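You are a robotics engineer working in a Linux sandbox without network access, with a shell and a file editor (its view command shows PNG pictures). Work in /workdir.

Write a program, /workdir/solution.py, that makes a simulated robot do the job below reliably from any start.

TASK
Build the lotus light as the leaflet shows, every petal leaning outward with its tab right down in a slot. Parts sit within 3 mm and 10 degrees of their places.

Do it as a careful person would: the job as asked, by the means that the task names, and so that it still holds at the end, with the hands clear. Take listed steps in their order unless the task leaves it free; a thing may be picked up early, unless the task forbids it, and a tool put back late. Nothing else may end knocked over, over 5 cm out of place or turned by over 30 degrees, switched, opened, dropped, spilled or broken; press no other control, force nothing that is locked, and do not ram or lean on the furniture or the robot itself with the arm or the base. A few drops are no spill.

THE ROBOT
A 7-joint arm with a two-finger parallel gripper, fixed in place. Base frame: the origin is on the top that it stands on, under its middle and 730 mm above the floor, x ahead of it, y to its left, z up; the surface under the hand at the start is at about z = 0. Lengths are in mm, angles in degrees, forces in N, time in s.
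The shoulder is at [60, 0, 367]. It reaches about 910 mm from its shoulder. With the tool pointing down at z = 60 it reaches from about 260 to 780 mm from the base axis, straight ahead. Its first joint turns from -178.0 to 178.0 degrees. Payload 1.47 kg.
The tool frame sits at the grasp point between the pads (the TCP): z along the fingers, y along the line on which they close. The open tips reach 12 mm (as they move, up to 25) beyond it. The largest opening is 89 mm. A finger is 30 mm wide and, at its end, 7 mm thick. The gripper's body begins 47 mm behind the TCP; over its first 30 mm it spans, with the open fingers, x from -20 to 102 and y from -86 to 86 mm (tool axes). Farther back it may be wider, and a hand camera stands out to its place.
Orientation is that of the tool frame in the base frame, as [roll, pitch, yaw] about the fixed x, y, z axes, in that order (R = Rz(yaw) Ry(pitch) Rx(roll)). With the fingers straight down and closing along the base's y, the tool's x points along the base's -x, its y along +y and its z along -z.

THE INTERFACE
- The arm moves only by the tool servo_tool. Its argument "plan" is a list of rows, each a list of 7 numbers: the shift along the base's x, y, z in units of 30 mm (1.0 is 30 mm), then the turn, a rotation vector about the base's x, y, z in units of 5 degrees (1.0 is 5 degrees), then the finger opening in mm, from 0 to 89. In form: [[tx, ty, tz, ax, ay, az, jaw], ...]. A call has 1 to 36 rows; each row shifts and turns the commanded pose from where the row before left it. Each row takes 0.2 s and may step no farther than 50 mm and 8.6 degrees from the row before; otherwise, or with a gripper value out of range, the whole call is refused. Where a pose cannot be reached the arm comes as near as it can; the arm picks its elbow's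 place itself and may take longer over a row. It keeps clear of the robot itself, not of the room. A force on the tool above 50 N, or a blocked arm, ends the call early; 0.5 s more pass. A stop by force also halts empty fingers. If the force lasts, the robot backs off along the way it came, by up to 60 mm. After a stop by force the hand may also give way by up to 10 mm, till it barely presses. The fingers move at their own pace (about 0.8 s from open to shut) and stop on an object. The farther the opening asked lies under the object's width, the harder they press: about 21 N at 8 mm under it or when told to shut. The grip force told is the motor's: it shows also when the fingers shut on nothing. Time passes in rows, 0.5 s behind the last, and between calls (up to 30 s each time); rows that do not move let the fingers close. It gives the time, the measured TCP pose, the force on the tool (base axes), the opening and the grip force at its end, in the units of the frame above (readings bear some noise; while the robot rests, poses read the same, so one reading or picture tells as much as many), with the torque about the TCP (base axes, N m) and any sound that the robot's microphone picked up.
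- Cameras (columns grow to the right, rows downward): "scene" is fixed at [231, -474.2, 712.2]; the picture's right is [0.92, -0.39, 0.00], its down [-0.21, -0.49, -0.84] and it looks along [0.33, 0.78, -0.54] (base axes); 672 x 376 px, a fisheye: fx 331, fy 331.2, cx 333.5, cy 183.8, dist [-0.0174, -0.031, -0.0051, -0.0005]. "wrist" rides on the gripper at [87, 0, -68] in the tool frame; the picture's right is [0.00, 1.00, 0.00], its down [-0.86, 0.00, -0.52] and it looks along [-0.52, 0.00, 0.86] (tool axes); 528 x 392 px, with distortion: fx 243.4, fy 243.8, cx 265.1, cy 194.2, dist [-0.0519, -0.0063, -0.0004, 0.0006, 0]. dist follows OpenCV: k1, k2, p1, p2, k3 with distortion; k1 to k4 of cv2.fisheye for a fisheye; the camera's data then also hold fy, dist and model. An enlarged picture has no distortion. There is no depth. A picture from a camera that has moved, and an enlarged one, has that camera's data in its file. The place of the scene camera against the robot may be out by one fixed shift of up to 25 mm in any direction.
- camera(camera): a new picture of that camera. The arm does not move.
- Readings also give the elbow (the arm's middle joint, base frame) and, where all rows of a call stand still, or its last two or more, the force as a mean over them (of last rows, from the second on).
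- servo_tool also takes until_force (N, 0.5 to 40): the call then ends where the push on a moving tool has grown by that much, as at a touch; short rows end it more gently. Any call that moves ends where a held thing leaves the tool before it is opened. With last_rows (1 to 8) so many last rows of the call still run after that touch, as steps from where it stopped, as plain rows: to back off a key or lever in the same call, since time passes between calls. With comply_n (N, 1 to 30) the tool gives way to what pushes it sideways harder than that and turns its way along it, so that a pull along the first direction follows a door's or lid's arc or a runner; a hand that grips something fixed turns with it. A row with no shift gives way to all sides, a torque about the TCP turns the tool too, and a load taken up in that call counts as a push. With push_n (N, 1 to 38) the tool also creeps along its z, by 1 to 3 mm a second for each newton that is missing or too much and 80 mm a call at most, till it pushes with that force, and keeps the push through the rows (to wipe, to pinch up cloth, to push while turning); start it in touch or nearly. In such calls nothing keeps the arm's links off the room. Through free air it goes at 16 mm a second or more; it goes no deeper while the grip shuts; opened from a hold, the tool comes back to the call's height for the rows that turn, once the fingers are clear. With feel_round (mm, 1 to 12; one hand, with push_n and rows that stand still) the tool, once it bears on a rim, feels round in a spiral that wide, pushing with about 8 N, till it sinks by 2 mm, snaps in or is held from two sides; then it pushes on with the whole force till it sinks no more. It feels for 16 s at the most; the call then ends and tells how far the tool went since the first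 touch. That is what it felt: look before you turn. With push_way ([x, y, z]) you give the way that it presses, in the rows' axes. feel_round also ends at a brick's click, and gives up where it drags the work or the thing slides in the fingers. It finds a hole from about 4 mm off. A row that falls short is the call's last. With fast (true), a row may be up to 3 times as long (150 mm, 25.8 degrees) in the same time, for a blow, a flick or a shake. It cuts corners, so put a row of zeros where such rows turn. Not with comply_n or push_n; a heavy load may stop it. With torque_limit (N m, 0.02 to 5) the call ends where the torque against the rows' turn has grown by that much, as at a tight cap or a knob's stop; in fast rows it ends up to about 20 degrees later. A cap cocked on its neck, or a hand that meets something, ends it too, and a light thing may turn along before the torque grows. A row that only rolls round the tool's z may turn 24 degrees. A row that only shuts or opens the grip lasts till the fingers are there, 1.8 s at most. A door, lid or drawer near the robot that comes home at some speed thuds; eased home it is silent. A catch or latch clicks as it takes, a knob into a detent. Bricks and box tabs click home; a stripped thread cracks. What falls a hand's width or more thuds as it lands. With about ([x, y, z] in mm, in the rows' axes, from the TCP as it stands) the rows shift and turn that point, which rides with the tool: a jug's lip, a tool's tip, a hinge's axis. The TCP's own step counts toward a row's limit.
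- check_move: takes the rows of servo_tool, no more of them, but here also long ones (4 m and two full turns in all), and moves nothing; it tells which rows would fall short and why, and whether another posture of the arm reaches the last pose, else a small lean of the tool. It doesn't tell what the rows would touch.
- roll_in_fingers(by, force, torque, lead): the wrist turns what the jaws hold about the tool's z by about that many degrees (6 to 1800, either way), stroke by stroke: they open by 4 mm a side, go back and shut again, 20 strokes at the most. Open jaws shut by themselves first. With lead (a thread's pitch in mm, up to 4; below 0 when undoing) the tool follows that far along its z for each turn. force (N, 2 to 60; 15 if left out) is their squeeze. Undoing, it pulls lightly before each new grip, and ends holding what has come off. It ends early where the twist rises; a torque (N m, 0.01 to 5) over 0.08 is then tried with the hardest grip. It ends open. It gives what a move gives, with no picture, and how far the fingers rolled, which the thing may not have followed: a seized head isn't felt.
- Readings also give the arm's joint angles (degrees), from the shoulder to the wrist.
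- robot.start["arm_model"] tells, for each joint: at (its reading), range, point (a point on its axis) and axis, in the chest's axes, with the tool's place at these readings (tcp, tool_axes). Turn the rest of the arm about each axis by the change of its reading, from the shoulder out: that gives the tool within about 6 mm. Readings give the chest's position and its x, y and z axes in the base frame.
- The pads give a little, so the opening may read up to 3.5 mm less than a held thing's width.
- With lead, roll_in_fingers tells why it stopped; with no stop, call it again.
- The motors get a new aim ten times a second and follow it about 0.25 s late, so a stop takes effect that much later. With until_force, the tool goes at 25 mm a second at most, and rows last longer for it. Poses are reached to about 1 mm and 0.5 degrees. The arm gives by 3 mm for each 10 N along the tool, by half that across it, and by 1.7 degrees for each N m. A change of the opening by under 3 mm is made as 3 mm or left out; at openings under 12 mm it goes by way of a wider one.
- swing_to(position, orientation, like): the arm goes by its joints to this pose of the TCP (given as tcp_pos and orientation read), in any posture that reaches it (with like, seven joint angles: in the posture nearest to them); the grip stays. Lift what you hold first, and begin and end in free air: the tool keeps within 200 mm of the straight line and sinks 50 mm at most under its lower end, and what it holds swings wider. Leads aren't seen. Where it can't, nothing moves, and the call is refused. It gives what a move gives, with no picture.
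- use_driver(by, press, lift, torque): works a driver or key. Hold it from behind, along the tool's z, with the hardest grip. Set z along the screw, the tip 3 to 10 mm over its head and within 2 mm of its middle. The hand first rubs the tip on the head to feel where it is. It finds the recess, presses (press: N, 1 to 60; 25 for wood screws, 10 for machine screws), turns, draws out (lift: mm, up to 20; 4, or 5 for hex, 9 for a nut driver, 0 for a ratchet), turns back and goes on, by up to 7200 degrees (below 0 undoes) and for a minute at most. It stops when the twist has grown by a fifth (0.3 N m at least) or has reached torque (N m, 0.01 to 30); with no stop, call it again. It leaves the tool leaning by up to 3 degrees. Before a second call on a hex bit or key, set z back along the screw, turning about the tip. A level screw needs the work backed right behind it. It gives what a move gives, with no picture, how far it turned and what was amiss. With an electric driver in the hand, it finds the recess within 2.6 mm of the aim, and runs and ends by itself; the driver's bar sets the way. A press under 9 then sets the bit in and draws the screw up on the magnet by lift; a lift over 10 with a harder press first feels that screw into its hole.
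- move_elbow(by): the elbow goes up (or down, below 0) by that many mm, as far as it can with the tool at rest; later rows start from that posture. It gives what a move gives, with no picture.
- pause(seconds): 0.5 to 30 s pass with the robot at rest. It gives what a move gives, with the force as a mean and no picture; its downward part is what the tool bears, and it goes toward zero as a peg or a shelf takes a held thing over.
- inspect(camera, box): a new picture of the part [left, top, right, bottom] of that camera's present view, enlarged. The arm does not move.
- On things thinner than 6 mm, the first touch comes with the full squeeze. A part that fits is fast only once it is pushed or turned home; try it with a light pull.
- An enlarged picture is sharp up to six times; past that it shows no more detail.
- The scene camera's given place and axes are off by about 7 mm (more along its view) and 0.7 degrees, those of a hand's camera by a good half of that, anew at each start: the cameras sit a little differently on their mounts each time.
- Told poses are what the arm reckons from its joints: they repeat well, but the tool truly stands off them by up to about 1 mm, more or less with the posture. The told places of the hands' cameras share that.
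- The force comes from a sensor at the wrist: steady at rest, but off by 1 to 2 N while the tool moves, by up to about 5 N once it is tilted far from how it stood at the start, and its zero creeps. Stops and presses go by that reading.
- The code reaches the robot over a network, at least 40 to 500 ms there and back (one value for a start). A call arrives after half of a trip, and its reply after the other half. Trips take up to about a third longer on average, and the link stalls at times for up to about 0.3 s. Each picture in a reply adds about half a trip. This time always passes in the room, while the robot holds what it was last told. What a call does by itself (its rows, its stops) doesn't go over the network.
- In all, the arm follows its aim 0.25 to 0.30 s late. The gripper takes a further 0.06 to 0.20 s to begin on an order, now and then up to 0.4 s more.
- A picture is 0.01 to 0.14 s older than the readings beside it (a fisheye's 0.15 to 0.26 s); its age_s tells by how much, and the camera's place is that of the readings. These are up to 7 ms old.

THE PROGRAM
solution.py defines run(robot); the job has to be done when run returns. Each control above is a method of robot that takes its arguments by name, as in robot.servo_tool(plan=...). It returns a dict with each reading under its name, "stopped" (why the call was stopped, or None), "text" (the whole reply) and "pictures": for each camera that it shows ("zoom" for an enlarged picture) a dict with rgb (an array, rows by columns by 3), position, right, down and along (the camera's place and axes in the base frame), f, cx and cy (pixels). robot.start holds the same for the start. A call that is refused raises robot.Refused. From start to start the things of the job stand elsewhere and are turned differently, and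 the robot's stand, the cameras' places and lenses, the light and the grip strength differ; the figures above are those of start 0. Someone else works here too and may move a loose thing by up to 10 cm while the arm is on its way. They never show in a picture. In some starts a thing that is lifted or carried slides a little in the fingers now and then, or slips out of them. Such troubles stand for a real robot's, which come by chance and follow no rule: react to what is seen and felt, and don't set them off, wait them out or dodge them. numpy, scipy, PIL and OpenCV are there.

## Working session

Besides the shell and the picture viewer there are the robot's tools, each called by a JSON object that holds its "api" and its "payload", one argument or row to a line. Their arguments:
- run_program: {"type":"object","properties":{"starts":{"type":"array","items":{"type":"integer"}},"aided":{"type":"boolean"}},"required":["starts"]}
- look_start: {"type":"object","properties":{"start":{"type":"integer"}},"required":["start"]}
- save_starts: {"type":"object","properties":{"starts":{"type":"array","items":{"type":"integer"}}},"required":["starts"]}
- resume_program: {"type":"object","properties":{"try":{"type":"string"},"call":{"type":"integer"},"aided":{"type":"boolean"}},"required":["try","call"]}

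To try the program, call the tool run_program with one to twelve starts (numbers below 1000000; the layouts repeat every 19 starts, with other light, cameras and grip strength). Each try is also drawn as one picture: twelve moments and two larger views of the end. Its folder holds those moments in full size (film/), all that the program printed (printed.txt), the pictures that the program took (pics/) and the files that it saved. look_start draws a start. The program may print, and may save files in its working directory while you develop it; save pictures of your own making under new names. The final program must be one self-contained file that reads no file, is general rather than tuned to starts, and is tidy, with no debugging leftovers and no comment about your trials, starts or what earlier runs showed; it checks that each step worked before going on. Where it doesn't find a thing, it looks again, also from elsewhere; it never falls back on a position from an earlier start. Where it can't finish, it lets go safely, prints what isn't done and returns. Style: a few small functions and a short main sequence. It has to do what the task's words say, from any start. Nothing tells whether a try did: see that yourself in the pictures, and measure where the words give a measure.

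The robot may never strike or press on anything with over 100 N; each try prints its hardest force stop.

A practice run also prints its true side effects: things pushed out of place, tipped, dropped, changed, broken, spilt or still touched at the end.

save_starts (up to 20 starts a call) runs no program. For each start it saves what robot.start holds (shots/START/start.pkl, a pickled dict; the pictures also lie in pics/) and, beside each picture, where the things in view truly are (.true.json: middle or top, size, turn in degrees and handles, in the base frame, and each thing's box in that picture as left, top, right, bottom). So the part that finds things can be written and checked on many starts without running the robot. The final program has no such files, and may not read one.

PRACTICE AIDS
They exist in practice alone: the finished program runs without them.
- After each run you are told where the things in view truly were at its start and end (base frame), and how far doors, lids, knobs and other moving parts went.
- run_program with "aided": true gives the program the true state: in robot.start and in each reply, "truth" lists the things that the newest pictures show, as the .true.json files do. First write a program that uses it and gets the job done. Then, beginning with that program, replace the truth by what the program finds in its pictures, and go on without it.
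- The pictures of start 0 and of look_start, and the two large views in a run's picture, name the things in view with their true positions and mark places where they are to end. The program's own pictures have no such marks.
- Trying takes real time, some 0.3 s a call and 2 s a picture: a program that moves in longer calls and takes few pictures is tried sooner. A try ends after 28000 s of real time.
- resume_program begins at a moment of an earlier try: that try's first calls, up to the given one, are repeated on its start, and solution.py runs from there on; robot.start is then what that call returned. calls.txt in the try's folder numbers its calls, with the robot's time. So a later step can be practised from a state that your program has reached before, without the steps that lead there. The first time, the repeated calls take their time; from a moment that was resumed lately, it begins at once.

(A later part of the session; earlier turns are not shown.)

```bash
cd /workdir; cat src/d_arm.py
```

```text
# ---------------------------------------------------------------- the arm and the room

DOWN = turn('y', 180)
HOVER = 190  # from this height on, the hand and its load clear all parts


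class Trouble(Exception):
    """A step could not be done."""


def fingertip(width):
    """How far the fingertips reach beyond the TCP."""
    return np.sqrt(55 ** 2 - (width / 2 - 8.9) ** 2) - 30


def finger_boxes(width):
    """Opposite corners of boxes round the fingers, in the tool frame."""
    tip, y = fingertip(width), width / 2
    one = np.array([[[-15.5, y, tip - 41], [15.5, y + 7, tip]], [[-8, y, tip - 41], [8, y + 13, tip - 9.5]],
                    [[-14, y, tip - 62], [14, y + 24, tip - 28]]])
    other = one * [1, -1, 1]
    return np.r_[one, np.sort(other, axis=1)]


def hand_boxes(width):
    """The fingers, the gripper's body and the camera."""
    y = width / 2 + 45
    return np.r_[finger_boxes(width), [[[-26, -y, -95], [26, y, -44]], [[-42, -60, -170], [42, 60, -70]],
                                       [[-61, -20, -130], [-28, 20, -80]], [[30, -30, -112], [117, 30, -62]]]]


def hand_points(width):
    """Points on the hand's surface, closest together at the fingertips."""
    counts = [(9, 3, 7), (5, 3, 5), (3, 2, 2)] * 2 + [(3, 5, 3)] * 4
    return np.concatenate([grid(*map(np.linspace, low, high, count))
                           for (low, high), count in zip(hand_boxes(width), counts)])


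def solid(T, low, high, is_round=False):
    """An obstacle: a box between two corners of a frame, or the upright cylinder in that box."""
    low, high = np.array(low, float), np.array(high, float)
    return inv(T @ pose((low + high) / 2)), (high - low) / 2, is_round


def hand_solids(width):
    return [solid(shift(), *box) for box in hand_boxes(width)]


def distance(points, solids):
    """Distance of each point from the nearest of some boxes and upright cylinders."""
    nearest = np.full(points.shape[:-1], np.inf)
    for inverse, half, is_round in solids:
        local = np.abs(placed(inverse, points))
        if is_round:
            local[..., 0], local[..., 1] = norm(local[..., :2], axis=-1), 0
        nearest = np.minimum(nearest, (local - half).max(-1))
    return nearest


def clearance(poses, points, solids):
    """For poses close to each other: how far the points placed by each keep from the solids (12 at most)."""
    near = points[distance(placed(poses.mean(0), points), solids) < 24]
    return distance(placed(poses, near), solids).min(-1, initial=12)


TABLE = solid(shift(), (-2e3, -2e3, -500), (2e3, 2e3, 0))
AIR_OVER_PARTS = solid(shift(), (-2e3, -2e3, 0), (2e3, 2e3, 95))
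MOUNT = [solid(shift(), (-170, -137, 0), (140, 218, 104)),
         solid(shift(-110, 175), (-50, -50, 0), (50, 50, 2e3), is_round=True)]
TRUNK = [solid(shift(60), (-75, -75, 0), (75, 75, 300), is_round=True),
         solid(shift(60), (-110, -110, 280), (110, 110, 450), is_round=True)]


def furniture(board, leaflet):
    """The board with its racks, the walls and, last, the leaflet."""
    racks = [((x - half, y - 11, 0), (x + half, y + 11, 22)) for x, y, half in RACKS]
    walls = [((340, -2e3, 0), (900, 2e3, 2e3)), ((-2e3, -900, 0), (2e3, -575, 2e3))]
    sheet = [((130, -216, -260), (335, 216, 25)), ((-5, -216, -260), (335, 216, 5))]
    return ([solid(board, *box) for box in [((-161, -401, -50), (161, 401, 6))] + racks + walls]
            + [solid(leaflet @ SLOPE, *box) for box in sheet])


class Arm:
    """Moves the arm and reckons its postures. Stretched upright, its joints turn about z and y by turns."""
    # Middles of balls that cover the links, each from the joint that carries it.
    BALLS = {2: [(0, 0, 0)],
             3: [(0, 0, 0), (0, -80, 0), (-70, -75, 45), (-78, -30, 100), (-78, 0, 170)],
             4: [(0, -40, -100), (0, -55, -45), (0, -55, 0)],
             5: [(0, 15, 0), (-76, 0, -5), (-76, 0, 50)],
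             6: [(0, 0, 0)]}

    def __init__(self, robot):
        self.robot, self.reading, model = robot, robot.start, robot.start['arm_model']
        chest, self.limits = np.array(robot.start['chest position']), np.array(model['range']).T
        self.axes, self.points = unit(np.array(model['axis'])), np.array(model['point']) + chest
        self.tool = pose(model['tcp'] + chest, Rotation.from_matrix(np.array(model['tool_axes']).T).as_matrix())
        tools, frames = self.forward(-np.array([model['at']]))
        self.tool, self.points, self.axes = tools[0], frames[0, :, :3, 3], np.eye(3)[[2, 1, 2, 1, 2, 1, 2]]
        self.aim, self.opening, self.slip = self.pose, min(89, self.width), None

    @property
    def pose(self):
        rotation = Rotation.from_euler('xyz', self.reading['orientation'], degrees=True)
        return pose(self.reading['tcp_pos'], rotation.as_matrix())

    @property
    def width(self):
        return self.reading['width']

    @property
    def joints(self):
        return np.array(self.reading['joint angles'])

    def forward(self, joints):
        """Tool poses and joint frames for rows of joint angles."""
        turns = twist(np.concatenate([np.zeros(joints.shape + (3,)), joints[..., None] * self.axes], -1))
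        links = pose(self.points) @ turns @ pose(-self.points)
        for i in range(1, 7):
            links[:, i] = links[:, i - 1] @ links[:, i]
        return links[:, 6] @ self.tool, links @ pose(self.points)

    def inverse(self, target):
        """Joint angles for a tool pose, two rows for each step of the last joint, and which rows are real."""
        def frame(a, b):
            b = unit(b - dot(a, b) * a)
            return np.stack([a, b, np.cross(a, b)], -1)

        roll, sign = grid(np.arange(-171, 172, 3), (1, -1)).T
        shoulder, elbow, wrist, flange = self.points[[0, 3, 4, 6]]
        moved = target @ inv(self.tool) @ pose(flange) @ turn('z', -roll) @ pose(-flange)
        upper, fore, reach = elbow - shoulder, wrist - elbow, placed(moved, [wrist])[:, 0] - shoulder
        fold = (norm(reach, axis=1) ** 2 - upper @ upper - fore @ fore) / (2 * norm(upper) * norm(fore))
        bend = np.degrees(np.arccos(fold.clip(-1, 1)) + np.arctan2(*upper[::2]) - np.arctan2(*fore[::2]))
        bent = turn('y', bend)[:, :3, :3]
        before, after = frame(unit(upper + bent @ fore), bent[..., 2]), frame(unit(reach), moved[:, :3, 1])
        square = (-dot(bent[..., 2], before[..., 0]) * dot(moved[:, :3, 1], after[..., 0])
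                  / (dot(bent[..., 2], before[..., 1]) * dot(moved[:, :3, 1], after[..., 1]) + 1e-9))[:, 0]
        swivel = turn('x', sign * np.degrees(np.arccos(square.clip(-1, 1))))[:, :3, :3]
        R = after @ swivel @ inv(before)
        W, way = inv(R @ bent) @ moved[:, :3, :3], np.where(R[:, 2, 0] > 0, -1, 1)
        q = np.degrees([np.arctan2(way * R[:, 1, 2], way * R[:, 0, 2]), way * np.arccos(R[:, 2, 2].clip(-1, 1)),
                        np.arctan2(way * R[:, 2, 1], -way * R[:, 2, 0]),
                        np.arctan2(-W[:, 0, 1], W[:, 1, 1]), np.arctan2(-W[:, 2, 0], W[:, 2, 2])])
        return np.c_[q[:3].T, bend, q[3:].T, roll], (np.abs(fold) < 0.98) & (np.abs(square) < 1)

    def link_gap(self, joints, solids):
        """Least distance of the arm's links from the solids and of its wrist from its own trunk."""
        frames = self.forward(joints)[1]
        balls = np.concatenate([placed(frames[:, joint], middles) for joint, middles in self.BALLS.items()], 1)
        return np.minimum(distance(balls, solids).min(1) - 58, distance(frames[:, 5:, :3, 3], TRUNK).min(1) - 40)

    def postures(self, path, solids, spare=3, near=(), pull=0.1):
        """Postures for the last pose of a short path, from which all of it can be followed; easy ones first.

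        spare: so many degrees are left in each joint, and so many millimetres round each link.
        near, pull: postures to keep close to, and how much that matters.
        """
        cost, before = 0, None
        for target in path:
            joints, real = self.inverse(target)
            room = np.c_[joints - self.limits[0], self.limits[1] - joints, np.zeros(len(joints))]
            real &= (room[:, :-1] > spare).all(1) & np.isfinite(cost)
            if before is not None:
                real &= np.abs(joints - before)[:, 3:].max(1) < 35
            if not real.any():
                return []
            room[real, -1] = self.link_gap(joints[real], solids)
            _, lift, swivel, _, twirl, wrist, _ = np.abs(joints).T
            strain = (swivel * (0.2 + lift / 60) + 0.3 * np.minimum(twirl, 70) + 4 * np.maximum(0, 25 - wrist)
                      + 0.2 * (np.maximum(0, 25 - room) ** 2).sum(1))
            cost, before = np.where(real & (room[:, -1] > spare), np.maximum(cost, strain), np.inf), joints
        if len(near):
            cost += pull * np.min([apart(joints, other) for other in near], axis=0)
        chosen = []
        for q in joints[cost.argsort()[:np.isfinite(cost).sum()]]:
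            if all(np.abs(q - other)[4:].max() > 35 for other in chosen):
                chosen.append(q)
        return chosen

    def rows(self, poses):
        """The rows of a plan that leads the tool from pose to pose."""
        return np.c_[np.diff(poses[:, :3, 3], axis=0) / 30, rotation_vector(poses[1:] @ inv(poses[:-1])) / 5,
                     np.full(len(poses) - 1, self.opening)].tolist()

    def note(self, reading, target):
        """Keeps the outcome of a move, and the place where a held thing seemed to slip."""
        self.reading = reading
        self.aim = self.pose if reading['stopped'] or 'out of reach' in reading['text'] else target.copy()
        if self.slipped:
            self.slip = self.pose[:3, 3]

    @property
    def slipped(self):
        return 'left the tool' in (self.reading['stopped'] or '')

    def move(self, target, opening=None, step=45, **guard):
        """Goes straight to the target; tells whether it got there with no link touching anything."""
        self.opening = self.opening if opening is None else float(opening)
        for _ in range(3):
            count = max(norm((target - self.aim)[:3, 3]) / step, norm(rotation_vector(target @ inv(self.aim))) / 8)
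            plan = self.rows(straight(self.aim, target, min(int(count) + 1, 36)))
            self.note(self.robot.servo_tool(plan=plan, **guard), target)
            self.aim[:3, 3] += 0.4 * (self.pose - self.aim)[:3, 3]
            if not self.slipped:
                break
        return norm((self.pose - target)[:3, 3]) < 2.5 and 'leant on' not in self.reading['text']

    def grip(self, opening):
        self.move(self.aim, opening)

    def settle(self):
        """Waits till the fingers have come to rest; a springy part makes them hunt for a while."""
        widths = [self.width]
        while len(widths) < 3 or np.ptp(widths[-3:]) > 0.6 and len(widths) < 12:
            self.reading = self.robot.pause(seconds=0.5)
            widths.append(self.width)

    def load(self):
        """The downward force on the tool at rest."""
        self.reading = self.robot.pause(seconds=0.7)
        return -self.reading['mean force'][2]

    def can_reach(self, *targets):
        """Whether the arm, from its present posture, can go straight to each of the targets in turn."""
        rows = [self.rows(straight(*ends, 9)) for ends in zip((self.aim, *targets), targets)]
        return 'fall short' not in self.robot.check_move(plan=sum(rows, []))['text']

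    def is_cramped(self, target):
        """Whether going straight to the target may bring the wrist round to the side where the shoulder bulges."""
        flange = placed(target @ inv(self.tool), self.points[6])[0]
        return self.joints[2] > 0 and norm((flange - self.points[0])[:2]) < 260

    def swing(self, joints):
        """Goes by the joints to a posture; tells whether the robot took the order."""
        target = self.forward(joints[None])[0][0]
        angles = Rotation.from_matrix(target[:3, :3]).as_euler('xyz', degrees=True)
        try:
            self.note(self.robot.swing_to(position=target[:3, 3].tolist(), orientation=angles.tolist(),
                                          like=joints.tolist()), target)
        except self.robot.Refused:
            return False
        if norm((self.pose - target)[:3, 3]) > 20 and not self.slipped:
            raise Trouble('the arm was stopped on its way')
        return not self.slipped

    def glide(self, start, goal):
        """Goes evenly in all joints from posture to posture, by swings short enough to keep to that path."""
        way = np.abs(goal - start).max()
        if way > 90 or not self.swing(goal):
            if way < 10:
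                raise Trouble('the arm did not get to its next place')
            self.glide(start, (start + goal) / 2)
            self.glide((start + goal) / 2, goal)

    def travel(self, goal, solids, load):
        """Goes to a posture by the shortest of some routes that keeps clear of the solids."""
        def drawn_in(joints, shoulder):
            wrist = self.forward(joints[None])[1][0, 4, :3, 3] - self.points[0]
            return np.r_[bearing(wrist), shoulder, 0, 135, joints[4:]]

        def gap(stops):
            joints = np.concatenate([np.linspace(a, b, 25) for a, b in zip(stops, stops[1:])])
            tool = placed(self.forward(joints)[0], points)
            return min(self.link_gap(joints, solids).min(), distance(tool, solids + TRUNK).min())

        start, points = self.joints, np.r_[hand_points(self.width)[::3], load]
        routes = [[start, goal]]
        for shoulder in (-10, -30, -50):
            first, last = drawn_in(start, shoulder), drawn_in(goal, shoulder)
            routes += [[start, *stops, goal] for stops in ([(first + last) / 2], [first], [last], [first, last])]
        routes.sort(key=lambda stops: np.abs(np.diff(stops, axis=0)).max(1).sum() + 20 * len(stops))
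        at_ends = min(gap([start, start]), gap([goal, goal]))
        for margin in (min(25, at_ends - 2), min(5, at_ends - 5)):
            for stops in routes:
                if gap(stops) > margin:
                    for leg in zip(stops, stops[1:]):
                        self.glide(*leg)
                    return
        raise Trouble('the arm found no way to its next place')


def apart(joints, others):
    """How far two postures differ; the hand's own roll hardly counts."""
    return np.abs(joints - others) @ [1, 1, 1, 1, 1, 1, 0.2]


def hovering(T):
    return raised(T, max(HOVER - T[2, 3], 0))


def lean(hand):
    """How far the fingers are from pointing straight down."""
    return np.degrees(np.arccos(np.clip(-hand[2, 2], -1, 1)))
```

```bash
cd /workdir; cat src/e_job.py
```

```text
# ---------------------------------------------------------------- looking

class Bench:
    """What is known of the workplace, and the looks that keep it up to date.

    loose, seated: parts with their poses, and parts with their seats in the base's frame.
    held, hold: the part in the fingers with its pose in the tool frame, and where it is gripped.
    focus: the place of the present work. searched, disturbed: places just looked at, and yet to be.
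    tried: grasps and places used since a part last went in; setbacks: mishaps since then.
    fumbles: mishaps since the held part was picked.
    """

    def __init__(self, robot):
        self.arm = Arm(robot)
        self.eye = Eye(robot.start['pictures']['wrist'], robot.start['tcp_pos'])
        self.fixed, self.loose, self.seated = [TABLE] + MOUNT, [], []
        self.board = self.leaflet = self.base = self.held = self.hold = self.last_fit = self.focus = None
        self.searched, self.disturbed, self.tried, self.setbacks, self.fumbles = [], [], [], 0, 0

    def solids(self):
        """The base and the furniture, as obstacles."""
        if self.base is None:
            return self.fixed
        return [solid(self.base, (-65, -65, -20), (65, 65, 0), True),
                solid(self.base, (-85, -85, -20), (85, 85, -14), True)] + self.fixed

    def things(self, but=None):
        """Each known part with its pose."""
        return ([thing for thing in self.loose if thing is not but]
                + [(part, self.base @ seat @ part.settled) for part, seat in self.seated])

    def free_seats(self, part, T):
        """Poses of the empty seats that no other part lies over; those far from the robot first."""
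        def is_free(goal):
            taken = any(norm((goal - self.base @ seat)[:3, 3]) < 5 for _, seat in self.seated)
            return not taken and strays.query(placed(raised(goal, np.array([0, 15, 30])), part.cloud))[0].min() > 3

        strays = KDTree(surfaces(thing for thing in self.loose if thing[1] is not T))
        goals = sorted(self.base @ np.array(SEATS[part]), key=lambda goal: norm(rotation_vector(inv(T) @ goal)))
        return sorted(filter(is_free, goals), key=lambda goal: -round(norm(goal[:2, 3])))

    def gap(self, hands, width, but=None):
        """Least room round the hand on its way straight down to each of some nearby poses."""
        points, boxes = hand_points(width), hand_solids(width)
        near = surfaces(thing for thing in self.things(but) if norm((thing[1] - hands[0])[:2, 3]) < 230)
        gap = np.full(len(hands), np.inf)
        for height in (0, 10, 22, 36, 60):
            if gap.max() > -2:
                above = raised(hands, height)
                gap = np.minimum(gap, clearance(above, points, self.solids() + TRUNK))
                gap = np.minimum(gap, clearance(inv(above), near, boxes))
        return gap

    def postures(self, hand, *terms):
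        """Postures above this pose from which the hand can go straight down to it."""
        top = hovering(hand)
        return self.arm.postures([hand, pose((hand + top)[:3, 3] / 2, hand[:3, :3]), top], self.solids(), *terms)

    def rise(self):
        """Lifts the hand clear of the parts; aslant, if the arm cannot go straight up."""
        arm, top, height = self.arm, hovering(self.arm.aim), HOVER - self.arm.aim[2, 3]
        if height > 5:
            ways = placed(turn('z', bearing(top[:3, 3])), ring(height, 0, 8))
            aslant = (pose(slope * way) @ top for slope, way in product((0.2, 0.5, 1), ways))
            goals = chain([top], (goal for goal in aslant if self.gap(goal[None], arm.width) > 5))
            arm.move(next(filter(arm.can_reach, goals), top))

    def travel(self, joints):
        """Rises clear of the parts, then swings to a posture."""
        self.rise()
        load = placed(self.held[1], self.held[0].cloud[::20]) if self.held else np.zeros((0, 3))
        self.arm.travel(joints, self.solids() + [AIR_OVER_PARTS], load)

    def lifted(self, hand, toward):
        """This pose, raised till the hand and its load clear what stands on the way toward a point."""
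        way, (part, in_hand) = np.linspace(hand[:2, 3], toward[:2], 12), self.held
        near = [(kind, T) for kind, T in self.things() if norm(way - T[:2, 3], axis=1).min() < 90]
        lowest = placed(hand, np.r_[placed(in_hand, part.cloud), hand_points(self.arm.width)])[:, 2].min()
        return raised(hand, max(0, max(surfaces(near)[:, 2].max(), self.base[2, 3]) + 11 - lowest))

    def skim(self, hand):
        """Carries the held part low and straight to a place above this pose, if it need hardly be turned."""
        arm = self.arm
        path = [self.lifted(arm.aim, hand[:3, 3]), self.lifted(hand, arm.aim[:3, 3])]
        if norm(rotation_vector(inv(hand) @ arm.aim)) > 25 or arm.is_cramped(hand):
            return False
        return arm.can_reach(*path, hand, hovering(hand)) and all(arm.move(stop, step=25) for stop in path)

    def approach(self, hand, near):
        """Goes to a place above this pose, in a posture near one of some; tells whether it can go down from there."""
        for joints in self.postures(hand, 3, near, 0.4)[:3]:
            with suppress(Trouble):
                self.travel(joints)
                if self.arm.can_reach(hand):
                    return True
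        return False

    def photo(self, point, radius):
        """An enlarged picture of what lies within a radius of a point."""
        eye, hand = self.eye, self.arm.pose
        local = placed(inv(hand @ self.camera_in_hand), point)[0]
        half = eye.size / 2 * np.clip(2 * eye.f * radius / norm(local) / eye.size[1], 1 / 6, 1)
        middle = np.clip(local[:2] / local[2] * eye.f + eye.middle, half, eye.size - half)
        reply = self.arm.robot.inspect(camera='wrist', box=np.r_[middle - half, middle + half].tolist())
        return View(reply['pictures']['zoom'], hand, self.arm.width, eye)

    @cached_property
    def camera_in_hand(self):
        start = self.arm.robot.start
        rotation = Rotation.from_euler('xyz', start['orientation'], degrees=True).as_matrix()
        picture = start['pictures']['wrist']
        return inv(pose(start['tcp_pos'], rotation)) @ pose(picture['position'], camera_axes(picture))

    def look(self, point, radius, away, headings, count, tilts=(15, 0, 30, -15)):
        """Pictures of a point from the first few headings that the arm can take."""
        views, taken = [], []
        ray = self.camera_in_hand[:3, 3] + away * np.array([-0.26, 0, 0.966])
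        for heading, tilt in product(headings, tilts):
            if len(views) == count or any(abs((heading - other + 180) % 360 - 180) < 40 for other in taken):
                continue
            hand = pose(point) @ turn('z', heading) @ turn('y', -tilt) @ DOWN @ pose(-ray)
            is_clear = self.gap(hand[None], 60)[0] > 10
            if is_clear and (postures := self.arm.postures([hand], self.solids(), 8, [self.arm.joints])):
                with suppress(Trouble):
                    self.travel(postures[0])
                    views.append(self.photo(point, radius))
                    taken.append(heading)
        return views

    def glance(self, heading):
        """A wide picture of the table, with the arm folded high and turned to a heading."""
        self.travel(np.array([heading, -29, 0, 127, 0, 72, 0], float))
        return self.photo(placed(self.arm.pose @ self.camera_in_hand, [0, 0, 400])[0], 400)

    def find_workplace(self):
        """Finds the base, the board and the leaflet, and learns the camera's errors."""
        self.arm.grip(20)
        for headings in ((-55, 0, 55), (85, 55, 28, 0, -28, -55, -85), (-70, -40, -15, 15, 40, 70)):
            views = [self.glance(heading) for heading in headings]
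            self.eye.grey = board_hue(views)
            self.base = find_base(views)
            if self.base is not None:
                self.map_room(views)
                if self.calibrate():
                    return self.map_room(views)
        raise Trouble('the lotus base was not found')

    def map_room(self, views):
        """Finds the board round the base, and the leaflet behind the board."""
        x, y = self.base[:2, 3]
        seeds = [shift(x, y) @ turn('z', yaw) @ shift(35) for yaw in range(-90, 90, 6)]
        boards = search(BOARD, seeds, views, (25, 25, 0, 0, 0, 3), keep=4, rounds=14)
        boards = [T @ turn('z', 180 * (T[:2, 0] @ T[:2, 3] < 0)) for T in boards]
        self.board = best(refine(BOARD, T, views, (10, 10, 0, 0, 0, 2), reaches=(10, 6, 4, 2)) for T in boards)[0]
        seeds = [self.board @ shift(175, y) for y in range(-150, 151, 25)]
        leaflet = search(LEAFLET, seeds, views, (10, 12, 0, 0, 0, 1.5))[0]
        self.leaflet = refine(LEAFLET, leaflet, views, (5, 5, 0, 0, 0, 1), reaches=(8, 5, 3, 2))[0]
        self.track_board(views)

    def track_board(self, views):
        """Corrects the board's pose, and the obstacles with it."""
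        self.board = refine(BOARD, self.board, views, (2, 2, 0, 0, 0, 0.3), reaches=(10, 6, 4, 2))[0]
        self.fixed = [TABLE] + MOUNT + furniture(self.board, self.leaflet)

    def calibrate(self):
        """Finds the camera's true mount and the base's pose from looks round the base; tells whether they agree."""
        def misfit(x):
            self.eye.mount, self.base = mount @ twist(x[:6]), base @ shift(*x[6:9]) @ turn('z', x[9])
            errors = [view.project(placed(self.base, marks)) - seen for (view, _), seen in zip(fits, pixels)]
            return np.r_[np.ravel(errors) / 2, x[:6] / [5, 5, 5, 1, 1, 1], x[8] / 0.1]

        fits = self.look_round_base()
        if len(fits) < 3:
            return False
        marks, mount, base = BASE.edges[0][::7], self.eye.mount, fits[0][1]
        base = shift(*base[:2, 3], 26) @ turn('z', rotation_vector(base)[2])
        pixels = [view.project(placed(T, marks)) for view, T in fits]
        solution = least_squares(misfit, np.zeros(10), x_scale=[1, 1, 1, .2, .2, .2, 1, 1, 1, 1]).x
        DEBUG('calibration', len(fits), misfit(solution).std())
        if misfit(solution).std() > 2:
            self.eye.mount = mount
            return False
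        return True

    def look_round_base(self):
        """Views of the base from all sides, each with the pose that the base has in it."""
        centre, fits = self.base[:3, 3], []
        headings = bearing(centre) + np.array([-140, -65, 65, 140, 180, 100, -100, 20, -20])
        views = self.look(centre, 80, 250, headings, 4, tilts=(12, 0, -12))
        views += self.look(centre, 80, 250, headings[::-1], 2, tilts=(-14, 28))
        for view in views:
            seeds = [fits[0][1]] if fits else self.base @ turn('z', range(0, 72, 6))
            T = search(BASE, seeds, [view], (4, 4, 2, 0, 0, 2))[0]
            T, quality = refine(BASE, T, [view], (5, 5, 5, 1, 1, 3))
            if quality > 0.5:
                fits.append((view, T))
        return fits

    def survey(self, spot):
        """Looks at the table round a spot and notes what lies there; after setbacks, from other sides."""
        spot, facing = np.r_[spot[:2], 25], rotation_vector(self.board)[2] - 90 + 67 * max(0, self.setbacks - 1)
        views = self.look(spot, 185, 400, facing + np.array([-55, 0, 55, -95, 95, -135, 135, 180]), 3)
        self.loose = [(part, T) for part, T in self.loose if norm(T[:2, 3] - spot[:2]) > 170]
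        self.searched.append(spot)
        if len(views) < 2:
            return
        self.track_board(views)
        at_base = norm(spot - self.base[:3, 3]) < 60
        if at_base:
            self.review(views)
        cloud = spot + grid(range(-230, 231, 7), range(-230, 231, 7), range(-16, 45, 15))
        cloud = cloud[(distance(cloud, self.solids()) > 0) & (placed(inv(self.board), cloud)[:, 1] < 590)]
        for part in (PINK, WHITE, LIGHT)[:2 if any(kind is LIGHT for kind, _ in self.seated) else 3]:
            known = self.things() + [(LEAFLET, self.leaflet)]
            self.loose += [(part, T) for T in detect(part, views, cloud, known, self.solids()[:-1])]
        DEBUG('survey', spot, [[p.name, inv(self.board) @ T] for p, T in self.loose])
        if not at_base and any(part.soft and T[2, 2] > 0.9 and norm((T - self.base)[:2, 3]) < 170
                               for part, T in self.loose):  # a petal stands there: has the flower been moved?
            self.survey(self.base[:3, 3])

    def review(self, views):
        """Finds the base anew, and which of its seats are properly filled."""
        if not self.track_base(views):
            flower, around = Flower(self.seated), grid(range(-120, 121, 15), range(-120, 121, 15), [0])
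            seeds = np.concatenate([pose(around) @ self.base @ turn('z', yaw) for yaw in range(-36, 36, 9)])
            seeds = search(flower, seeds[np.argsort(-match(flower, seeds, views))[:8]], views, (6, 6, 0, 0, 0, 4), 3)
            T, quality = best(refine(flower, T, views, (5, 5, 0.5, 0, 0, 4)) for T in seeds)
            DEBUG('  found base', inv(self.base) @ T, quality)
            if quality < 0.4:
                raise Trouble('the lotus base was lost from view')
            self.base = T
        seats = [(LIGHT, SEATS[LIGHT][0])] + [(part, seat) for part in (PINK, WHITE) for seat in SEATS[part]]
        self.seated = [(part, seat) for part, seat in seats if match(part, self.base @ seat, views) > 0.2]
        for view in views:  # each view is brought in line with the flower as a whole
            T, quality = refine(Flower(self.seated), self.base, [view], (2, 2, 2, 0.3, 0.3, 1), self.loose)
            if quality > 0.5:
                view.told = self.base @ inv(T) @ view.told
        self.seated = [(part, seat) for part, seat in self.seated if self.sits(part, seat, views)]

    def track_base(self, views):
        """Corrects the base's pose by its own edges, else by those of its parts; tells whether it was seen."""
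        held = [(self.held[0], self.arm.pose @ self.held[1])] if self.held else []
        flower = Flower(self.seated)
        for wide, doubt, enough in ((False, 1.5, 0.55), (True, 3, 0.65)):
            starts = search(flower, 6 * [self.base], views, (5, 5, 0, 0, 0, 4), keep=2) if wide else [self.base]
            for shape, others in ((BASE, self.things()), (flower, self.loose)):
                T, quality = best(refine(shape, start, views, (doubt, doubt, 0.4, 0.1, 0.1, doubt / 1.5), others + held)
                                  for start in starts)
                DEBUG('  base', inv(self.base) @ T, quality)
                if quality > enough:
                    self.base = T
                    return True
        return False

    def sits(self, part, seat, views):
        """Whether the pictures show a part right down in its seat."""
        home = self.base @ seat @ part.settled
        others = [(BASE, self.base)] + [(kind, T) for kind, T in self.things() if norm((T - home)[:3, 3]) > 5]
        fits = [refine(part, raised(home, height), views, (0.7, 0.7, 2, 2, 3, 2), others) for height in (0, 5)]
        T, quality = best(fits)
        off = inv(home) @ T
        DEBUG('  sits', part.name, off, quality)
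        return quality > 0.45 and norm(off[:3, 3]) < 2.2 and norm(rotation_vector(off)) < 7

    def measure_held(self, view=None):
        """Corrects where the held part is in the hand, without a view by a close look; tells whether it was seen.

        A petal narrows to the fingers' opening, so its width in the picture tells how far away it is.
        The light in the hand's shadow varies, so a fit is judged against the one before.
        """
        (part, before), hand, width = self.held, self.arm.pose, self.arm.width
        squeeze = min(1, (width + part.give + slant(before) / 75) / part.width) if part.soft else 1
        others = [(BASE, self.base)] + self.things()

        def fit(start, doubt=(5, 1, 5, 4, 8, 4, 0.003), reaches=REACHES):
            T, quality = refine(part, start, [view], doubt, others, squeeze, reaches)
            x, y, z = placed(inv(hand) @ T, part.centre)[0]
            return T, quality * (abs(x) < 22 and abs(y) < 3.5 and z < fingertip(width) + 3)

        if view:
            fits = [fit(hand @ before, (0.7, 0.7, 0.7, 2, 4, 2, 0.015), REACHES[first:]) for first in (0, 3)]
            if best(fits)[1] < 0.7:
                fits.append(fit(fit(hand @ before)[0]))
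        else:
            view, self.last_fit = self.photo(placed(hand @ before, (0, 0, 10))[0], 42), 0.65
            seeds = [hand @ before @ pivot(part, angle) for angle in range(-48, 49, 8)]
            fits = map(fit, [*seeds, *search(part, seeds, [view], (5, 0.3, 5, 3, 6, 3), keep=5)])
            fits = [fit(fit(T)[0]) for T, _ in sorted(fits, key=lambda pair: -pair[1])[:3]]
        T, quality = best(fits)
        DEBUG('  held', inv(hand @ before) @ T, quality, self.arm.width, self.arm.reading['finger_force'])
        if quality < part.clearness * np.clip(self.last_fit, 0.5, 0.8):
            return False
        self.held, self.last_fit = (part, inv(hand) @ T), quality
        return True


def surfaces(things):
    """Points all over some parts; never none, as the origin is among them."""
    return np.concatenate([np.zeros((1, 3))] + [placed(T, part.cloud) for part, T in things])


def slant(in_hand):
    """By what angle a part's foot is turned from the fingers' direction toward the camera."""
    return np.degrees(np.arctan2(-in_hand[0, 2], -in_hand[2, 2]))


def pivot(part, angle):
    """A turn of a part about the line between the points where it is held."""
    return pose(part.centre) @ turn('y', angle) @ pose(-part.centre)


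def board_hue(views):
    """The hue of the dark board, which is the darkest of the table round the robot."""
    table = grid(range(150, 650, 10), range(-600, 600, 10), [6])
    table = table[(norm(table, axis=1) < 650) & (distance(table, MOUNT) > 70)]
    samples = np.concatenate([sample(np.dstack([view.chroma, view.contrast[..., 0], view.clear]), view.project(table))
                              for view in views])
    samples = samples[samples[:, 3] > 0.99]
    return np.median(samples[samples[:, 2] < np.percentile(samples[:, 2], 25), :2], axis=0)


def find_base(views):
    """The rough pose of the base, or None."""
    places = pose(grid(range(100, 750, 15), range(-650, 650, 15), [26]))
    T = search(BASE, places[np.argsort(-match(BASE, places, views))[:5]], views, (8, 8, 0, 0, 0, 20))[0]
    return T if max(match(BASE, T, [view]) for view in views) > 0.5 else None


def detect(part, views, cloud, known, solids):
    """Poses of the parts of one kind that stand out at these candidate points."""
    def blot(shape, T):
        for view in views:
            outline = cv2.convexHull(np.int32(view.project(placed(T, shape.cloud)).clip(-9999, 9999)))
            cv2.fillConvexPoly(view.colours[part.colour], outline, 0.5)

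    def buried(T):
        """How deep the part would be in the solids; the tab of an upright one may be in a slot."""
        body = part.cloud[(part.cloud[:, 2] > -0.1) | (T[2, 2] < 0.9)]
        return -distance(placed(T, body), solids).min()

    def fit(start):
        T, quality = refine(part, start, views, (5, 5, 5, 10, 10, 10), others)
        is_new = all(norm(placed(T, part.centre) - placed(U, kind.centre)) > 12 for kind, U in others)
        return T, quality * (is_new and -40 < buried(T) < 5 + part.sunk - part.tab)

    for shape, T in known:
        blot(shape, T)
    found = []
    for _ in range(14):
        heat = np.array([sample(cv2.blur(v.colours[part.colour], (9, 9)), v.project(cloud), 0.5) for v in views])
        heat = heat.mean(0) + heat.min(0)
        if heat.max() < 1.25:
            break
        peak = cloud[heat.argmax()]
        cloud = cloud[norm(cloud - peak, axis=1) > 20]
        seeds = [pose(peak) @ attitude @ pose(-part.centre) for attitude in part.attitudes]
        others = known + [(part, T) for T in found]
        seeds = search(part, seeds, views, (7, 7, 7, 10, 10, 10), keep=3, rounds=11)
        if match(part, seeds[0], views) < 0.25:
            continue
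        fits = [fit(T) for T in seeds]
        for change in 2 * part.lookalikes:
            fits.append(fit(best(fits)[0] @ pose(part.centre) @ change @ pose(-part.centre)))
        T, quality = best(fits)
        DEBUG('detect', part.name, peak, T, [q for _, q in fits], match(part, T, views), buried(T))
        if quality > 0.5 and match(part, T, views) > 0.25:
            found.append(raised(T, buried(T) if 0 < buried(T) < 5 else 0))
            blot(part, T)
    return found
```

```bash
cd /workdir; cat src/f_plan.py src/g_steps.py; cat dev/t53.py
```

```text
# ---------------------------------------------------------------- choosing a grasp

PAD_SPOTS = grid((-12, -8.5, -5, 0, 6), (3, 4.5, 6, 9))

# A way to take a part: how the hand stands to the hold, its exact pose on the part, and postures to set it down in.
Plan = namedtuple('Plan', 'thing hold stance grasp onward')


def alike(T, U):
    return norm((T - U)[:3, 3]) < 8 and norm(rotation_vector(inv(T) @ U)) < 13


def plans(bench, thing, goals, options, slack):
    """Grasps not yet tried that leave the hand room where a part lies and at one of the goals, with their merits.

    options: (cost, hold, turn of the hand about the hold) to choose from.
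    slack: by so much the fingers may cut into their usual margin where the part lies.
    """
    def worth(gap):
        return np.where(gap > 0.6, 0.35 * np.log(gap.clip(0.6, 4)), -np.inf)

    (part, T), (side, depth), ranked = thing, PAD_SPOTS.T, []
    firmness = np.log(depth) + 0.5 * np.log(np.minimum(15.5 - np.abs(side), 9))
    for cost, hold, attitude in options:
        hand = hold.frame @ attitude @ DOWN
        within_lean = [goal for goal in goals if lean(goal @ hand) < 76]
        if within_lean and lean(T @ hand) < 63 and not any(alike(T @ hand, other) for other in bench.tried):
            tilting = (lean(T @ hand) / 50) ** 2 + (max(0, min(lean(goal @ hand) for goal in goals) - 35) / 40) ** 2
            ranked.append((cost + hold.cost + tilting, hold, hand, within_lean))
    for cost, hold, hand, within_lean in sorted(ranked, key=lambda option: option[0]):
        grasps = hand @ pose(np.c_[-side, 0 * side, depth - fingertip(hold.width)])
        fits = clearance(inv(grasps), part.cloud, hand_solids(hold.width + 1.5)) > -slack
        merit = np.where(fits, firmness - cost, -np.inf)
        if fits.any():
            merit += worth(bench.gap(T @ grasps, hold.opening, thing) + slack)
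            merit[bench.gap(T @ grasps, hold.opening) + slack < 0.6] = -np.inf
        if np.isinf(merit.max()) or not bench.postures(T @ grasps[merit.argmax()], 7):
            continue
        for goal in within_lean:
            total = merit + worth(bench.gap(goal @ grasps, 0.9 * hold.width, thing))
            grasp = grasps[total.argmax()]
            onward = np.isfinite(total.max()) and bench.postures(goal @ grasp, 10)[:2]
            taking = onward and bench.postures(T @ grasp, 5, onward, 0.4)
            if taking:
                yield Plan(thing, hold, hand, grasp, onward), total.max() - apart(taking[0], onward).min() / 600
                break


def plans_to_seat(bench, thing, slack=0):
    """Grasps that let the camera watch the part go into its seat."""
    part = thing[0]
    options = [(((angle + 5) / 32) ** 2, part.holds[0], spin @ turn('y', -angle))
               for spin, angle in product(part.spins, part.leans)]
    return plans(bench, thing, bench.free_seats(*thing), options, slack)


def plans_in_order(bench, thing, slack):
    """Plans that seat the part at once; then those that lay it down handier, by any grasp."""
    part = thing[0]
    yield plans_to_seat(bench, thing, slack)
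    options = [(0, hold, spin @ turn('y', angle) @ turn('z', flip))
               for hold, spin, angle, flip in product(part.holds, part.spins, range(0, 360, 10), (0, 180))]
    for goals in resting_poses(bench, *thing):
        yield plans(bench, thing, goals, options, slack)


def resting_poses(bench, part, T):
    """Groups of poses just above free places on the board: the part comes to lie handy, or else as it is now."""
    def above(place, attitude):
        goal = place @ attitude @ pose(-part.centre)
        return raised(goal, 9 - placed(goal, part.cloud)[:, 2].min())

    def free(spot):
        taken = [placed(U, kind.centre)[0] for kind, U in bench.things() if U is not T]
        return (all(norm(other - spot) > 85 for other in taken) and norm(spot - bench.base[:3, 3]) > 170
                and distance(spot + ring(50, 10), bench.solids()).min() > 0)

    def drawback(spot):
        tried = any(norm(U[:2, 3] - spot[:2]) < 45 for U in [T @ pose(part.centre), *bench.tried])
        return abs(norm(spot) - 430) + 0.3 * norm(spot - T[:3, 3]) + 100 * tried

    def handy(place):
        return any(plans_to_seat(bench, (part, raised(above(place, turn('y', part.rests[0][0])), -3))))

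    spots = placed(bench.board, grid(range(-110, 111, 55), (-275, -220, -165, -110, 110, 165, 195, 250, 305), [0]))
    spots = sorted(filter(free, spots), key=drawback)
    places = [pose(spot) @ turn('z', bearing(spot) + yaw) for spot in spots[:5] for yaw in (90, -90, 135, -135)]
    places = list(islice(filter(handy, places), 4)) or places[:8]
    as_it_is = turn('z', -np.degrees(np.arctan2(-T[0, 1], T[1, 1]))) @ pose(rotation=T[:3, :3])
    return [[above(place, attitude) for attitude in group for place in places]
            for group in [turn('y', tilts) for tilts in part.rests] + [[as_it_is]]]


def choose(bench, part):
    """The plan for the next part of this kind; first those that lie on the base, then upright ones."""
    def on_base(thing):
        return norm(placed(inv(bench.base) @ thing[1], thing[0].cloud)[:, :2], axis=1).min() < 75

    things = [thing for thing in bench.loose if thing[0] is part]
    things.sort(key=lambda thing: round(-3 * thing[1][2, 2]))
    for group in (filter(on_base, things), filterfalse(on_base, things)):
        for slack, thing in product((0, 0.8, 1.6)[bench.setbacks % 2:], group):
            bench.focus = thing[1][:3, 3]
            for found in plans_in_order(bench, thing, slack):
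                if found := list(islice(found, 6)):
                    return best(found)[0]
    return None


def pushes(bench, thing):
    """Paths along which the shut fingers can sweep a lying part toward the open, the most open first."""
    def room(points):
        return np.minimum(distance(points, bench.solids()), others.query(points)[0] - 1.5)

    def is_clear(way):
        return T[2, 2] < 0.97 and room(cloud + np.linspace(way / 4, way, 10)[:, None]).min() > -3

    (part, T), others = thing, KDTree(surfaces(bench.things(thing)))
    cloud, middle = placed(T, part.cloud[::4]), placed(T, part.centre / 2)[0]
    ways = sorted(np.r_[ring(60, 0, 12), ring(30, 0, 12)], key=lambda way: -room(middle + way + ring(50, 50)).mean())
    for way, height, tilt, side in product(filter(is_clear, ways), (2.5, 7, 14), (0, 25, 45), (90, -90)):
        lane = shift(*middle[:2], cloud[:, 2].min() + height) @ turn('z', bearing(way))
        along, across, up = placed(inv(lane), cloud).T
        rear = along[(np.abs(across) < 16) & (up > 0)].min(initial=0)
        hand = turn('z', side) @ turn('y', tilt) @ DOWN @ shift(15 * (tilt > 0), 0, -fingertip(0))
        path = lane @ pose(np.linspace((rear - 14, 0, 0), (rear - 7 + norm(way), 0, 0), 5)) @ hand
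        if (not any(alike(path[0], other) for other in bench.tried) and bench.gap(path[:1], 0) > 0.6
                and all(bench.gap(stop[None], 0, thing) > 0.6 for stop in path[1:])
                and bench.postures(path[0], 5) and bench.postures(path[-1], 5)):
            yield path


# ---------------------------------------------------------------- the steps of the job

def find(bench, part):
    """Looks for all loose parts of a kind, first where the kit keeps them, then all over the table."""
    kept = {LIGHT: (60, -60), PINK: (-5, 310), WHITE: (-5, -280)}[part]
    elsewhere = sorted(product((-180, 40), (-440, -220, 220, 440)), key=lambda spot: norm(np.subtract(spot, kept)))
    for x, y in [kept, inv(bench.board)[:2] @ bench.base[:, 3], *elsewhere, (-180, 0), (140, 0)]:
        spot = placed(bench.board, (x, y, 25))[0]
        known = sum(kind is part for kind, _ in bench.things())
        if known < part.count and all(norm(spot - other) > 60 for other in bench.searched):
            bench.survey(spot)
    if not any(kind is part for kind, _ in bench.loose):
        raise Trouble(f'no {part.name} was found')


def close_on(arm, part, hold):
    """Takes hold. A petal's blade is to be held lightly bent, which narrows its tab; if it springs flat, anew."""
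    for attempt, squeeze in enumerate((10, 8, 8)):
        if attempt:
            arm.grip(hold.width + 4)
        arm.grip(max(hold.width - squeeze, 0))
        arm.settle()
        DEBUG('  closed', arm.width, arm.reading['finger_force'], arm.reading['force'])
        if not part.soft or hold is not part.holds[0] or arm.reading['finger_force'] < 12:
            return


def check_held(bench):
    """A springy part makes the fingers hunt, so a slack grip is felt more than once."""
    arm, part = bench.arm, bench.held[0]
    DEBUG('  grip', bench.arm.opening, bench.arm.width, bench.arm.reading['finger_force'])
    for _ in range(3):
        if arm.reading['finger_force'] > 0.8:
            return
        arm.settle()
    bench.focus = arm.pose[:3, 3] if arm.slip is None else arm.slip
    release(bench)
    raise Trouble(f'the {part.name} has left the fingers')


def look_at_held(bench):
    """Checks the grip and finds the part in the fingers; tells whether the camera can watch it go into a seat."""
    check_held(bench)
    return bench.hold is bench.held[0].holds[0] and bench.measure_held() and in_sight(*bench.held)


def in_sight(part, in_hand):
    """Whether the camera sees the foot of a part that is held so."""
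    return (in_hand[1, 1] > 0.9 or not part.soft) and part.leans[0] - 12 < slant(in_hand) < part.leans[-1] + 6


def draw_out(bench, unloaded):
    """Lifts the gripped part a little. A tab that sticks in its slot would take its holder along."""
    arm, part, start = bench.arm, bench.held[0], bench.arm.aim
    arm.move(raised(start, 18), step=3)
    if arm.load() - unloaded > 1.2:
        arm.move(start, step=2)
        release(bench)
        raise Trouble(f'the {part.name} did not come free')


def pick(bench, plan):
    """Takes a part from above, after two looks to see that it still lies there."""
    arm, (part, T), grasp = bench.arm, plan.thing, plan.grasp
    bench.tried.append(T @ plan.stance)
    if not bench.approach(T @ grasp, plan.onward):
        raise Trouble(f'the {part.name} is out of reach')
    others = bench.things(plan.thing) + [(BASE, bench.base)]
    for height in (HOVER - (T @ grasp)[2, 3], 45):
        arm.move(raised(T @ grasp, height), plan.hold.opening)
        T, quality = refine(part, T, [bench.photo(placed(T, (8, 0, 20))[0], 52)], (1, 1, 0.7, 1, 1, 1), others)
        DEBUG('  seen', inv(plan.thing[1]) @ T, quality)
        if quality < 0.45:
            raise Trouble(f'the {part.name} is no longer where it was')
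    unloaded = arm.load()
    if not arm.move(T @ grasp, until_force=3):
        raise Trouble(f'the fingers met something on the way to the {part.name}')
    bench.loose = [other for other in bench.loose if other is not plan.thing]
    close_on(arm, part, plan.hold)
    in_hand = inv(arm.pose) @ T
    in_hand[1, 3] -= (in_hand @ plan.hold.frame)[1, 3]  # the jaws centre what they grip
    bench.held, bench.hold, bench.fumbles, arm.slip = (part, in_hand), plan.hold, 0, None
    draw_out(bench, unloaded)
    arm.move(bench.lifted(arm.aim, arm.aim[:3, 3]), step=20)


def push_clear(bench, part):
    """Pushes a part that cannot be gripped where it lies to a more open place."""
    arm = bench.arm
    for path in (path for thing in bench.loose if thing[0] is part for path in pushes(bench, thing)):
        bench.tried.append(path[0])
        if bench.approach(path[0], [arm.joints]):
            DEBUG('PUSH', inv(bench.board) @ path[0], inv(bench.board) @ path[-1])
            arm.move(raised(path[0], 40), 0)
            if arm.move(path[0], until_force=3):
                arm.move(path[-1], step=5, until_force=8)
            bench.focus = arm.pose[:3, 3]
            arm.move(raised(arm.aim, 40), step=12)
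            raise Trouble(f'the {part.name} had to be pushed into the open')
    bench.tried = []
    raise Trouble(f'no way was found to take hold of a {part.name}')


def has_room(bench, goal, wider=0, slack=0.5):
    """Whether the hand has room to hold its part at the goal, and to open there by so much more."""
    hand, width = goal @ inv(bench.held[1]), 0.83 * bench.hold.width
    return lean(hand) < 80 and all(bench.gap(hand[None], width + more)[0] > -slack for more in {0, wider})


def carry(bench, goals, wider=0):
    """Brings the held part above the first goal that the hand has room at, and gives that goal.

    The arm keeps near its posture, unless something has gone wrong with this part in that posture.
    """
    near = [] if bench.fumbles else [bench.arm.joints]
    for goal in goals:
        hand = goal @ inv(bench.held[1])
        if has_room(bench, goal, wider) and (near and bench.skim(hand) or bench.approach(hand, near)):
            return goal
    return None


def release(bench, wider=-2):
    arm = bench.arm
    arm.grip(bench.hold.opening + wider)
    bench.held = None
    arm.move(raised(arm.aim, 40), step=12)


def foot_offset(bench, seat):
    """Looks at the held part and its seat; gives where the part's foot is from the seat's mouth."""
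    part = bench.held[0]
    check_held(bench)
    mouth = seat @ shift(z=part.sunk - part.tab)
    view = bench.photo(placed(bench.base @ mouth, (4, 0, 14))[0], 44)
    if not bench.measure_held(view):
        raise Trouble(f'the {part.name} could not be made out in the fingers')
    bench.track_base([view])
    foot = bench.arm.pose @ bench.held[1] @ shift(z=-part.tab)
    DEBUG('  foot', inv(bench.base @ mouth) @ foot, bench.arm.reading['force'])
    return (inv(bench.base @ seat) @ foot)[:3, 3] - (0, 0, part.sunk - part.tab)


def lower(bench, seat, height, step, force=4):
    """Gently brings the held part in line with its seat, with its foot so high above the seat's mouth."""
    arm, (part, in_hand), goal, width = bench.arm, bench.held, bench.base @ seat, bench.arm.width
    if not (has_room(bench, raised(goal, 1), slack=1.3) and (height < 0 or in_sight(part, in_hand))):
        raise Trouble(f'the {part.name} has slid in the fingers')
    if not arm.move(raised(goal, part.sunk + height) @ inv(in_hand), step=step, until_force=force) and height > 0:
        raise Trouble(f'the {part.name} could not be brought over its seat')
    if abs(arm.width - width) > 1:
        arm.settle()


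def enter(bench, seat):
    """Lines the held part up over its seat by eye, dips it in and pushes it home; tells whether it got there."""
    sunk = bench.held[0].sunk
    for _ in range(3):
        lower(bench, seat, 2.5, 5)
        offset = foot_offset(bench, seat)
        if norm(offset[:2]) < 0.9:
            break
    if norm(offset[:2]) > 2:
        raise Trouble(f'the {bench.held[0].name} could not be lined up with its seat')
    for depth, step, force in ((4, 1.5, 3), (sunk + 1.5, 3, 3), (sunk + 1.5, 2, 6)):
        lower(bench, seat, -depth, step, force)
        offset = foot_offset(bench, seat)
        if offset[2] > -1.2 or norm(offset[:2]) > 3.5:
            return False
        if offset[2] < 1.5 - sunk:
            return True
    return offset[2] < 3 - sunk


def insert(bench, seat):
    """Puts the held part right down into the seat below it, lets go and checks it."""
    arm, part = bench.arm, bench.held[0]
    if not bench.track_base([bench.photo(bench.base[:3, 3], 85)]):
        bench.survey(bench.base[:3, 3])
        raise Trouble('the base was not where it had been')
    lower(bench, seat, 12, 5)
    unloaded = arm.load()
    for outward in (-0.2, -0.9, 0.5, -1.6, 1.2):
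        foot_offset(bench, seat)
        if enter(bench, seat @ shift(outward)):
            break
        draw_out(bench, unloaded)
    else:
        raise Trouble(f'the {part.name} did not go into its seat')
    DEBUG('  home', inv(bench.base @ seat) @ arm.pose @ bench.held[1], arm.reading['force'], arm.width, arm.reading['finger_force'])
    release(bench)
    views = [bench.photo(placed(bench.base @ seat, (4, 0, 22))[0], 55)]
    bench.seated.append((part, seat))
    bench.track_base(views)
    if not bench.sits(part, seat, views):
        bench.seated.pop()
        raise Trouble(f'the {part.name} does not sit right')


def lay_down(bench):
    """Lays the held part on a free place of the board."""
    arm, (part, in_hand) = bench.arm, bench.held
    groups = resting_poses(bench, part, arm.pose @ in_hand)
    goal = carry(bench, [raised(goal, height) for goals in groups for height in (0, 6, 15) for goal in goals], 25)
    if goal is None:
        raise Trouble(f'no place was found to lay the {part.name} down')
    check_held(bench)
    DEBUG('lay', inv(bench.board) @ goal, lean(goal @ inv(in_hand)))
    bench.tried.append(goal)
    arm.move(goal @ inv(in_hand), until_force=3)
    if (arm.pose @ in_hand - goal)[2, 3] > 20:
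        raise Trouble(f'the hand met something as it laid the {part.name} down')
    release(bench, 12)
    bench.disturbed.append(goal[:3, 3])


def place(bench):
    """Seats the held part if the camera can watch it go in; else lays it down for a better grasp."""
    arm, part = bench.arm, bench.held[0]
    watched = look_at_held(bench) and bench.fumbles < 3
    goal = carry(bench, bench.free_seats(part, arm.pose @ bench.held[1]) if watched else [])
    DEBUG('place', part.name, bench.held[1], watched, goal is not None)
    if goal is None:
        bench.setbacks, bench.searched = bench.setbacks + 1, []
        lay_down(bench)
    else:
        bench.focus = bench.base[:3, 3]
        look_at_held(bench)
        insert(bench, inv(bench.base) @ goal)
        bench.setbacks, bench.tried = 0, []


def recover(bench):
    """After a mishap: draws the hand back, and notes the place of the work for a new look."""
    bench.setbacks, bench.fumbles, bench.searched = bench.setbacks + 1, bench.fumbles + 1, []
    near_base = norm((bench.focus - bench.base[:3, 3])[:2]) < 110
    bench.disturbed.append(bench.base[:3, 3] if near_base else bench.focus)
    if bench.held:
        bench.arm.move(bench.lifted(bench.arm.aim, bench.arm.aim[:3, 3]), step=5)


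def missing(bench):
    return [part for part in SEATS for _ in range(part.count - sum(kind is part for kind, _ in bench.seated))]


def take_step(bench):
    """Does what is next: to set the held part down, to look where things may have changed, or to pick a part."""
    if bench.held:
        place(bench)
        if not missing(bench):
            bench.disturbed.append(bench.base[:3, 3])
    elif bench.disturbed:
        spot = bench.disturbed[-1]
        bench.disturbed = [other for other in bench.disturbed if norm((other - spot)[:2]) > 40]
        bench.survey(spot)
    else:
        find(bench, missing(bench)[0])
        plan = choose(bench, missing(bench)[0])
        if plan is None:
            return push_clear(bench, missing(bench)[0])
        DEBUG('PICK', plan.thing[0].name, inv(bench.board) @ plan.thing[1], 'hold', [h is plan.hold for h in plan.thing[0].holds].index(True), inv(plan.grasp) @ plan.hold.frame @ DOWN, 'lean', lean(plan.thing[1] @ plan.grasp), time.process_time())
        pick(bench, plan)


def build(bench):
    """Seats part after part in the leaflet's order, until a last look shows them all in place."""
    bench.focus = bench.base[:3, 3]
    for _ in range(200):
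        if not (missing(bench) or bench.disturbed) or bench.setbacks > 20:
            return
        try:
            take_step(bench)
        except Trouble as trouble:
            print(f'Looking again: {trouble}.')
            recover(bench)


def withdraw(bench):
    """Sets down what is still held, on a free place or else right where it is, and takes the hand clear."""
    arm = bench.arm
    if bench.held:
        with suppress(Trouble):
            lay_down(bench)
    if bench.held:
        arm.move(raised(arm.aim, -arm.aim[2, 3]), until_force=2)
        release(bench)
    bench.rise()


def run(robot):
    bench = Bench(robot)
    try:
        bench.find_workplace()
        build(bench)
    except (Trouble, robot.Refused) as trouble:
        print(f'Stopped: {trouble}.')
    withdraw(bench)
    left = ', '.join(part.name for part in missing(bench))
    print(f'Not in place: {left}.' if left else 'The lotus light is built.')
from vis import *
import os
from multiprocessing import Pool
def job(d):
    st=pickle.load(open(d+'/state.pkl','rb')); s=st['start']
    eye=Eye(s['pictures']['wrist'],s['tcp_pos']); last=pickle.load(open(d+'/v014.pkl','rb')); eye.grey=last['grey']
    views=[]
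    for i in range(4,11):
        v=loadv(f'{d}/v{i:03d}.pkl',eye)
        if v.d['board'] is not None and np.allclose(v.d['mount'],eye.mount): views.append(v)
    fits=[]
    for view in views:
        T=search(BASE,[st['base']],[view],(4,4,2,0,0,2))[0]
        T,q=refine(BASE,T,[view],(5,5,5,1,1,3))
        fits.append(dict(told=view.told,f=view.f,middle=view.middle,T=T,q=q,hand=view.hand))
    yaw=45*round(rotation_vector(st['board'])[2]/45)
    return dict(name=d.split('/')[-1],fits=fits,mount=eye.mount,base=st['base'],yaw=yaw,grey=eye.grey)
if __name__=='__main__':
    ds=[d for d in sorted(glob.glob('/workdir/runs/03[89]_*')+glob.glob('/workdir/runs/04[0148]_*')) if os.path.exists(d+'/state.pkl')]
    with Pool(2) as p: R=p.map(job,ds)
    pickle.dump(R,open('cal.pkl','wb')); print([len(r['fits']) for r in R])
```

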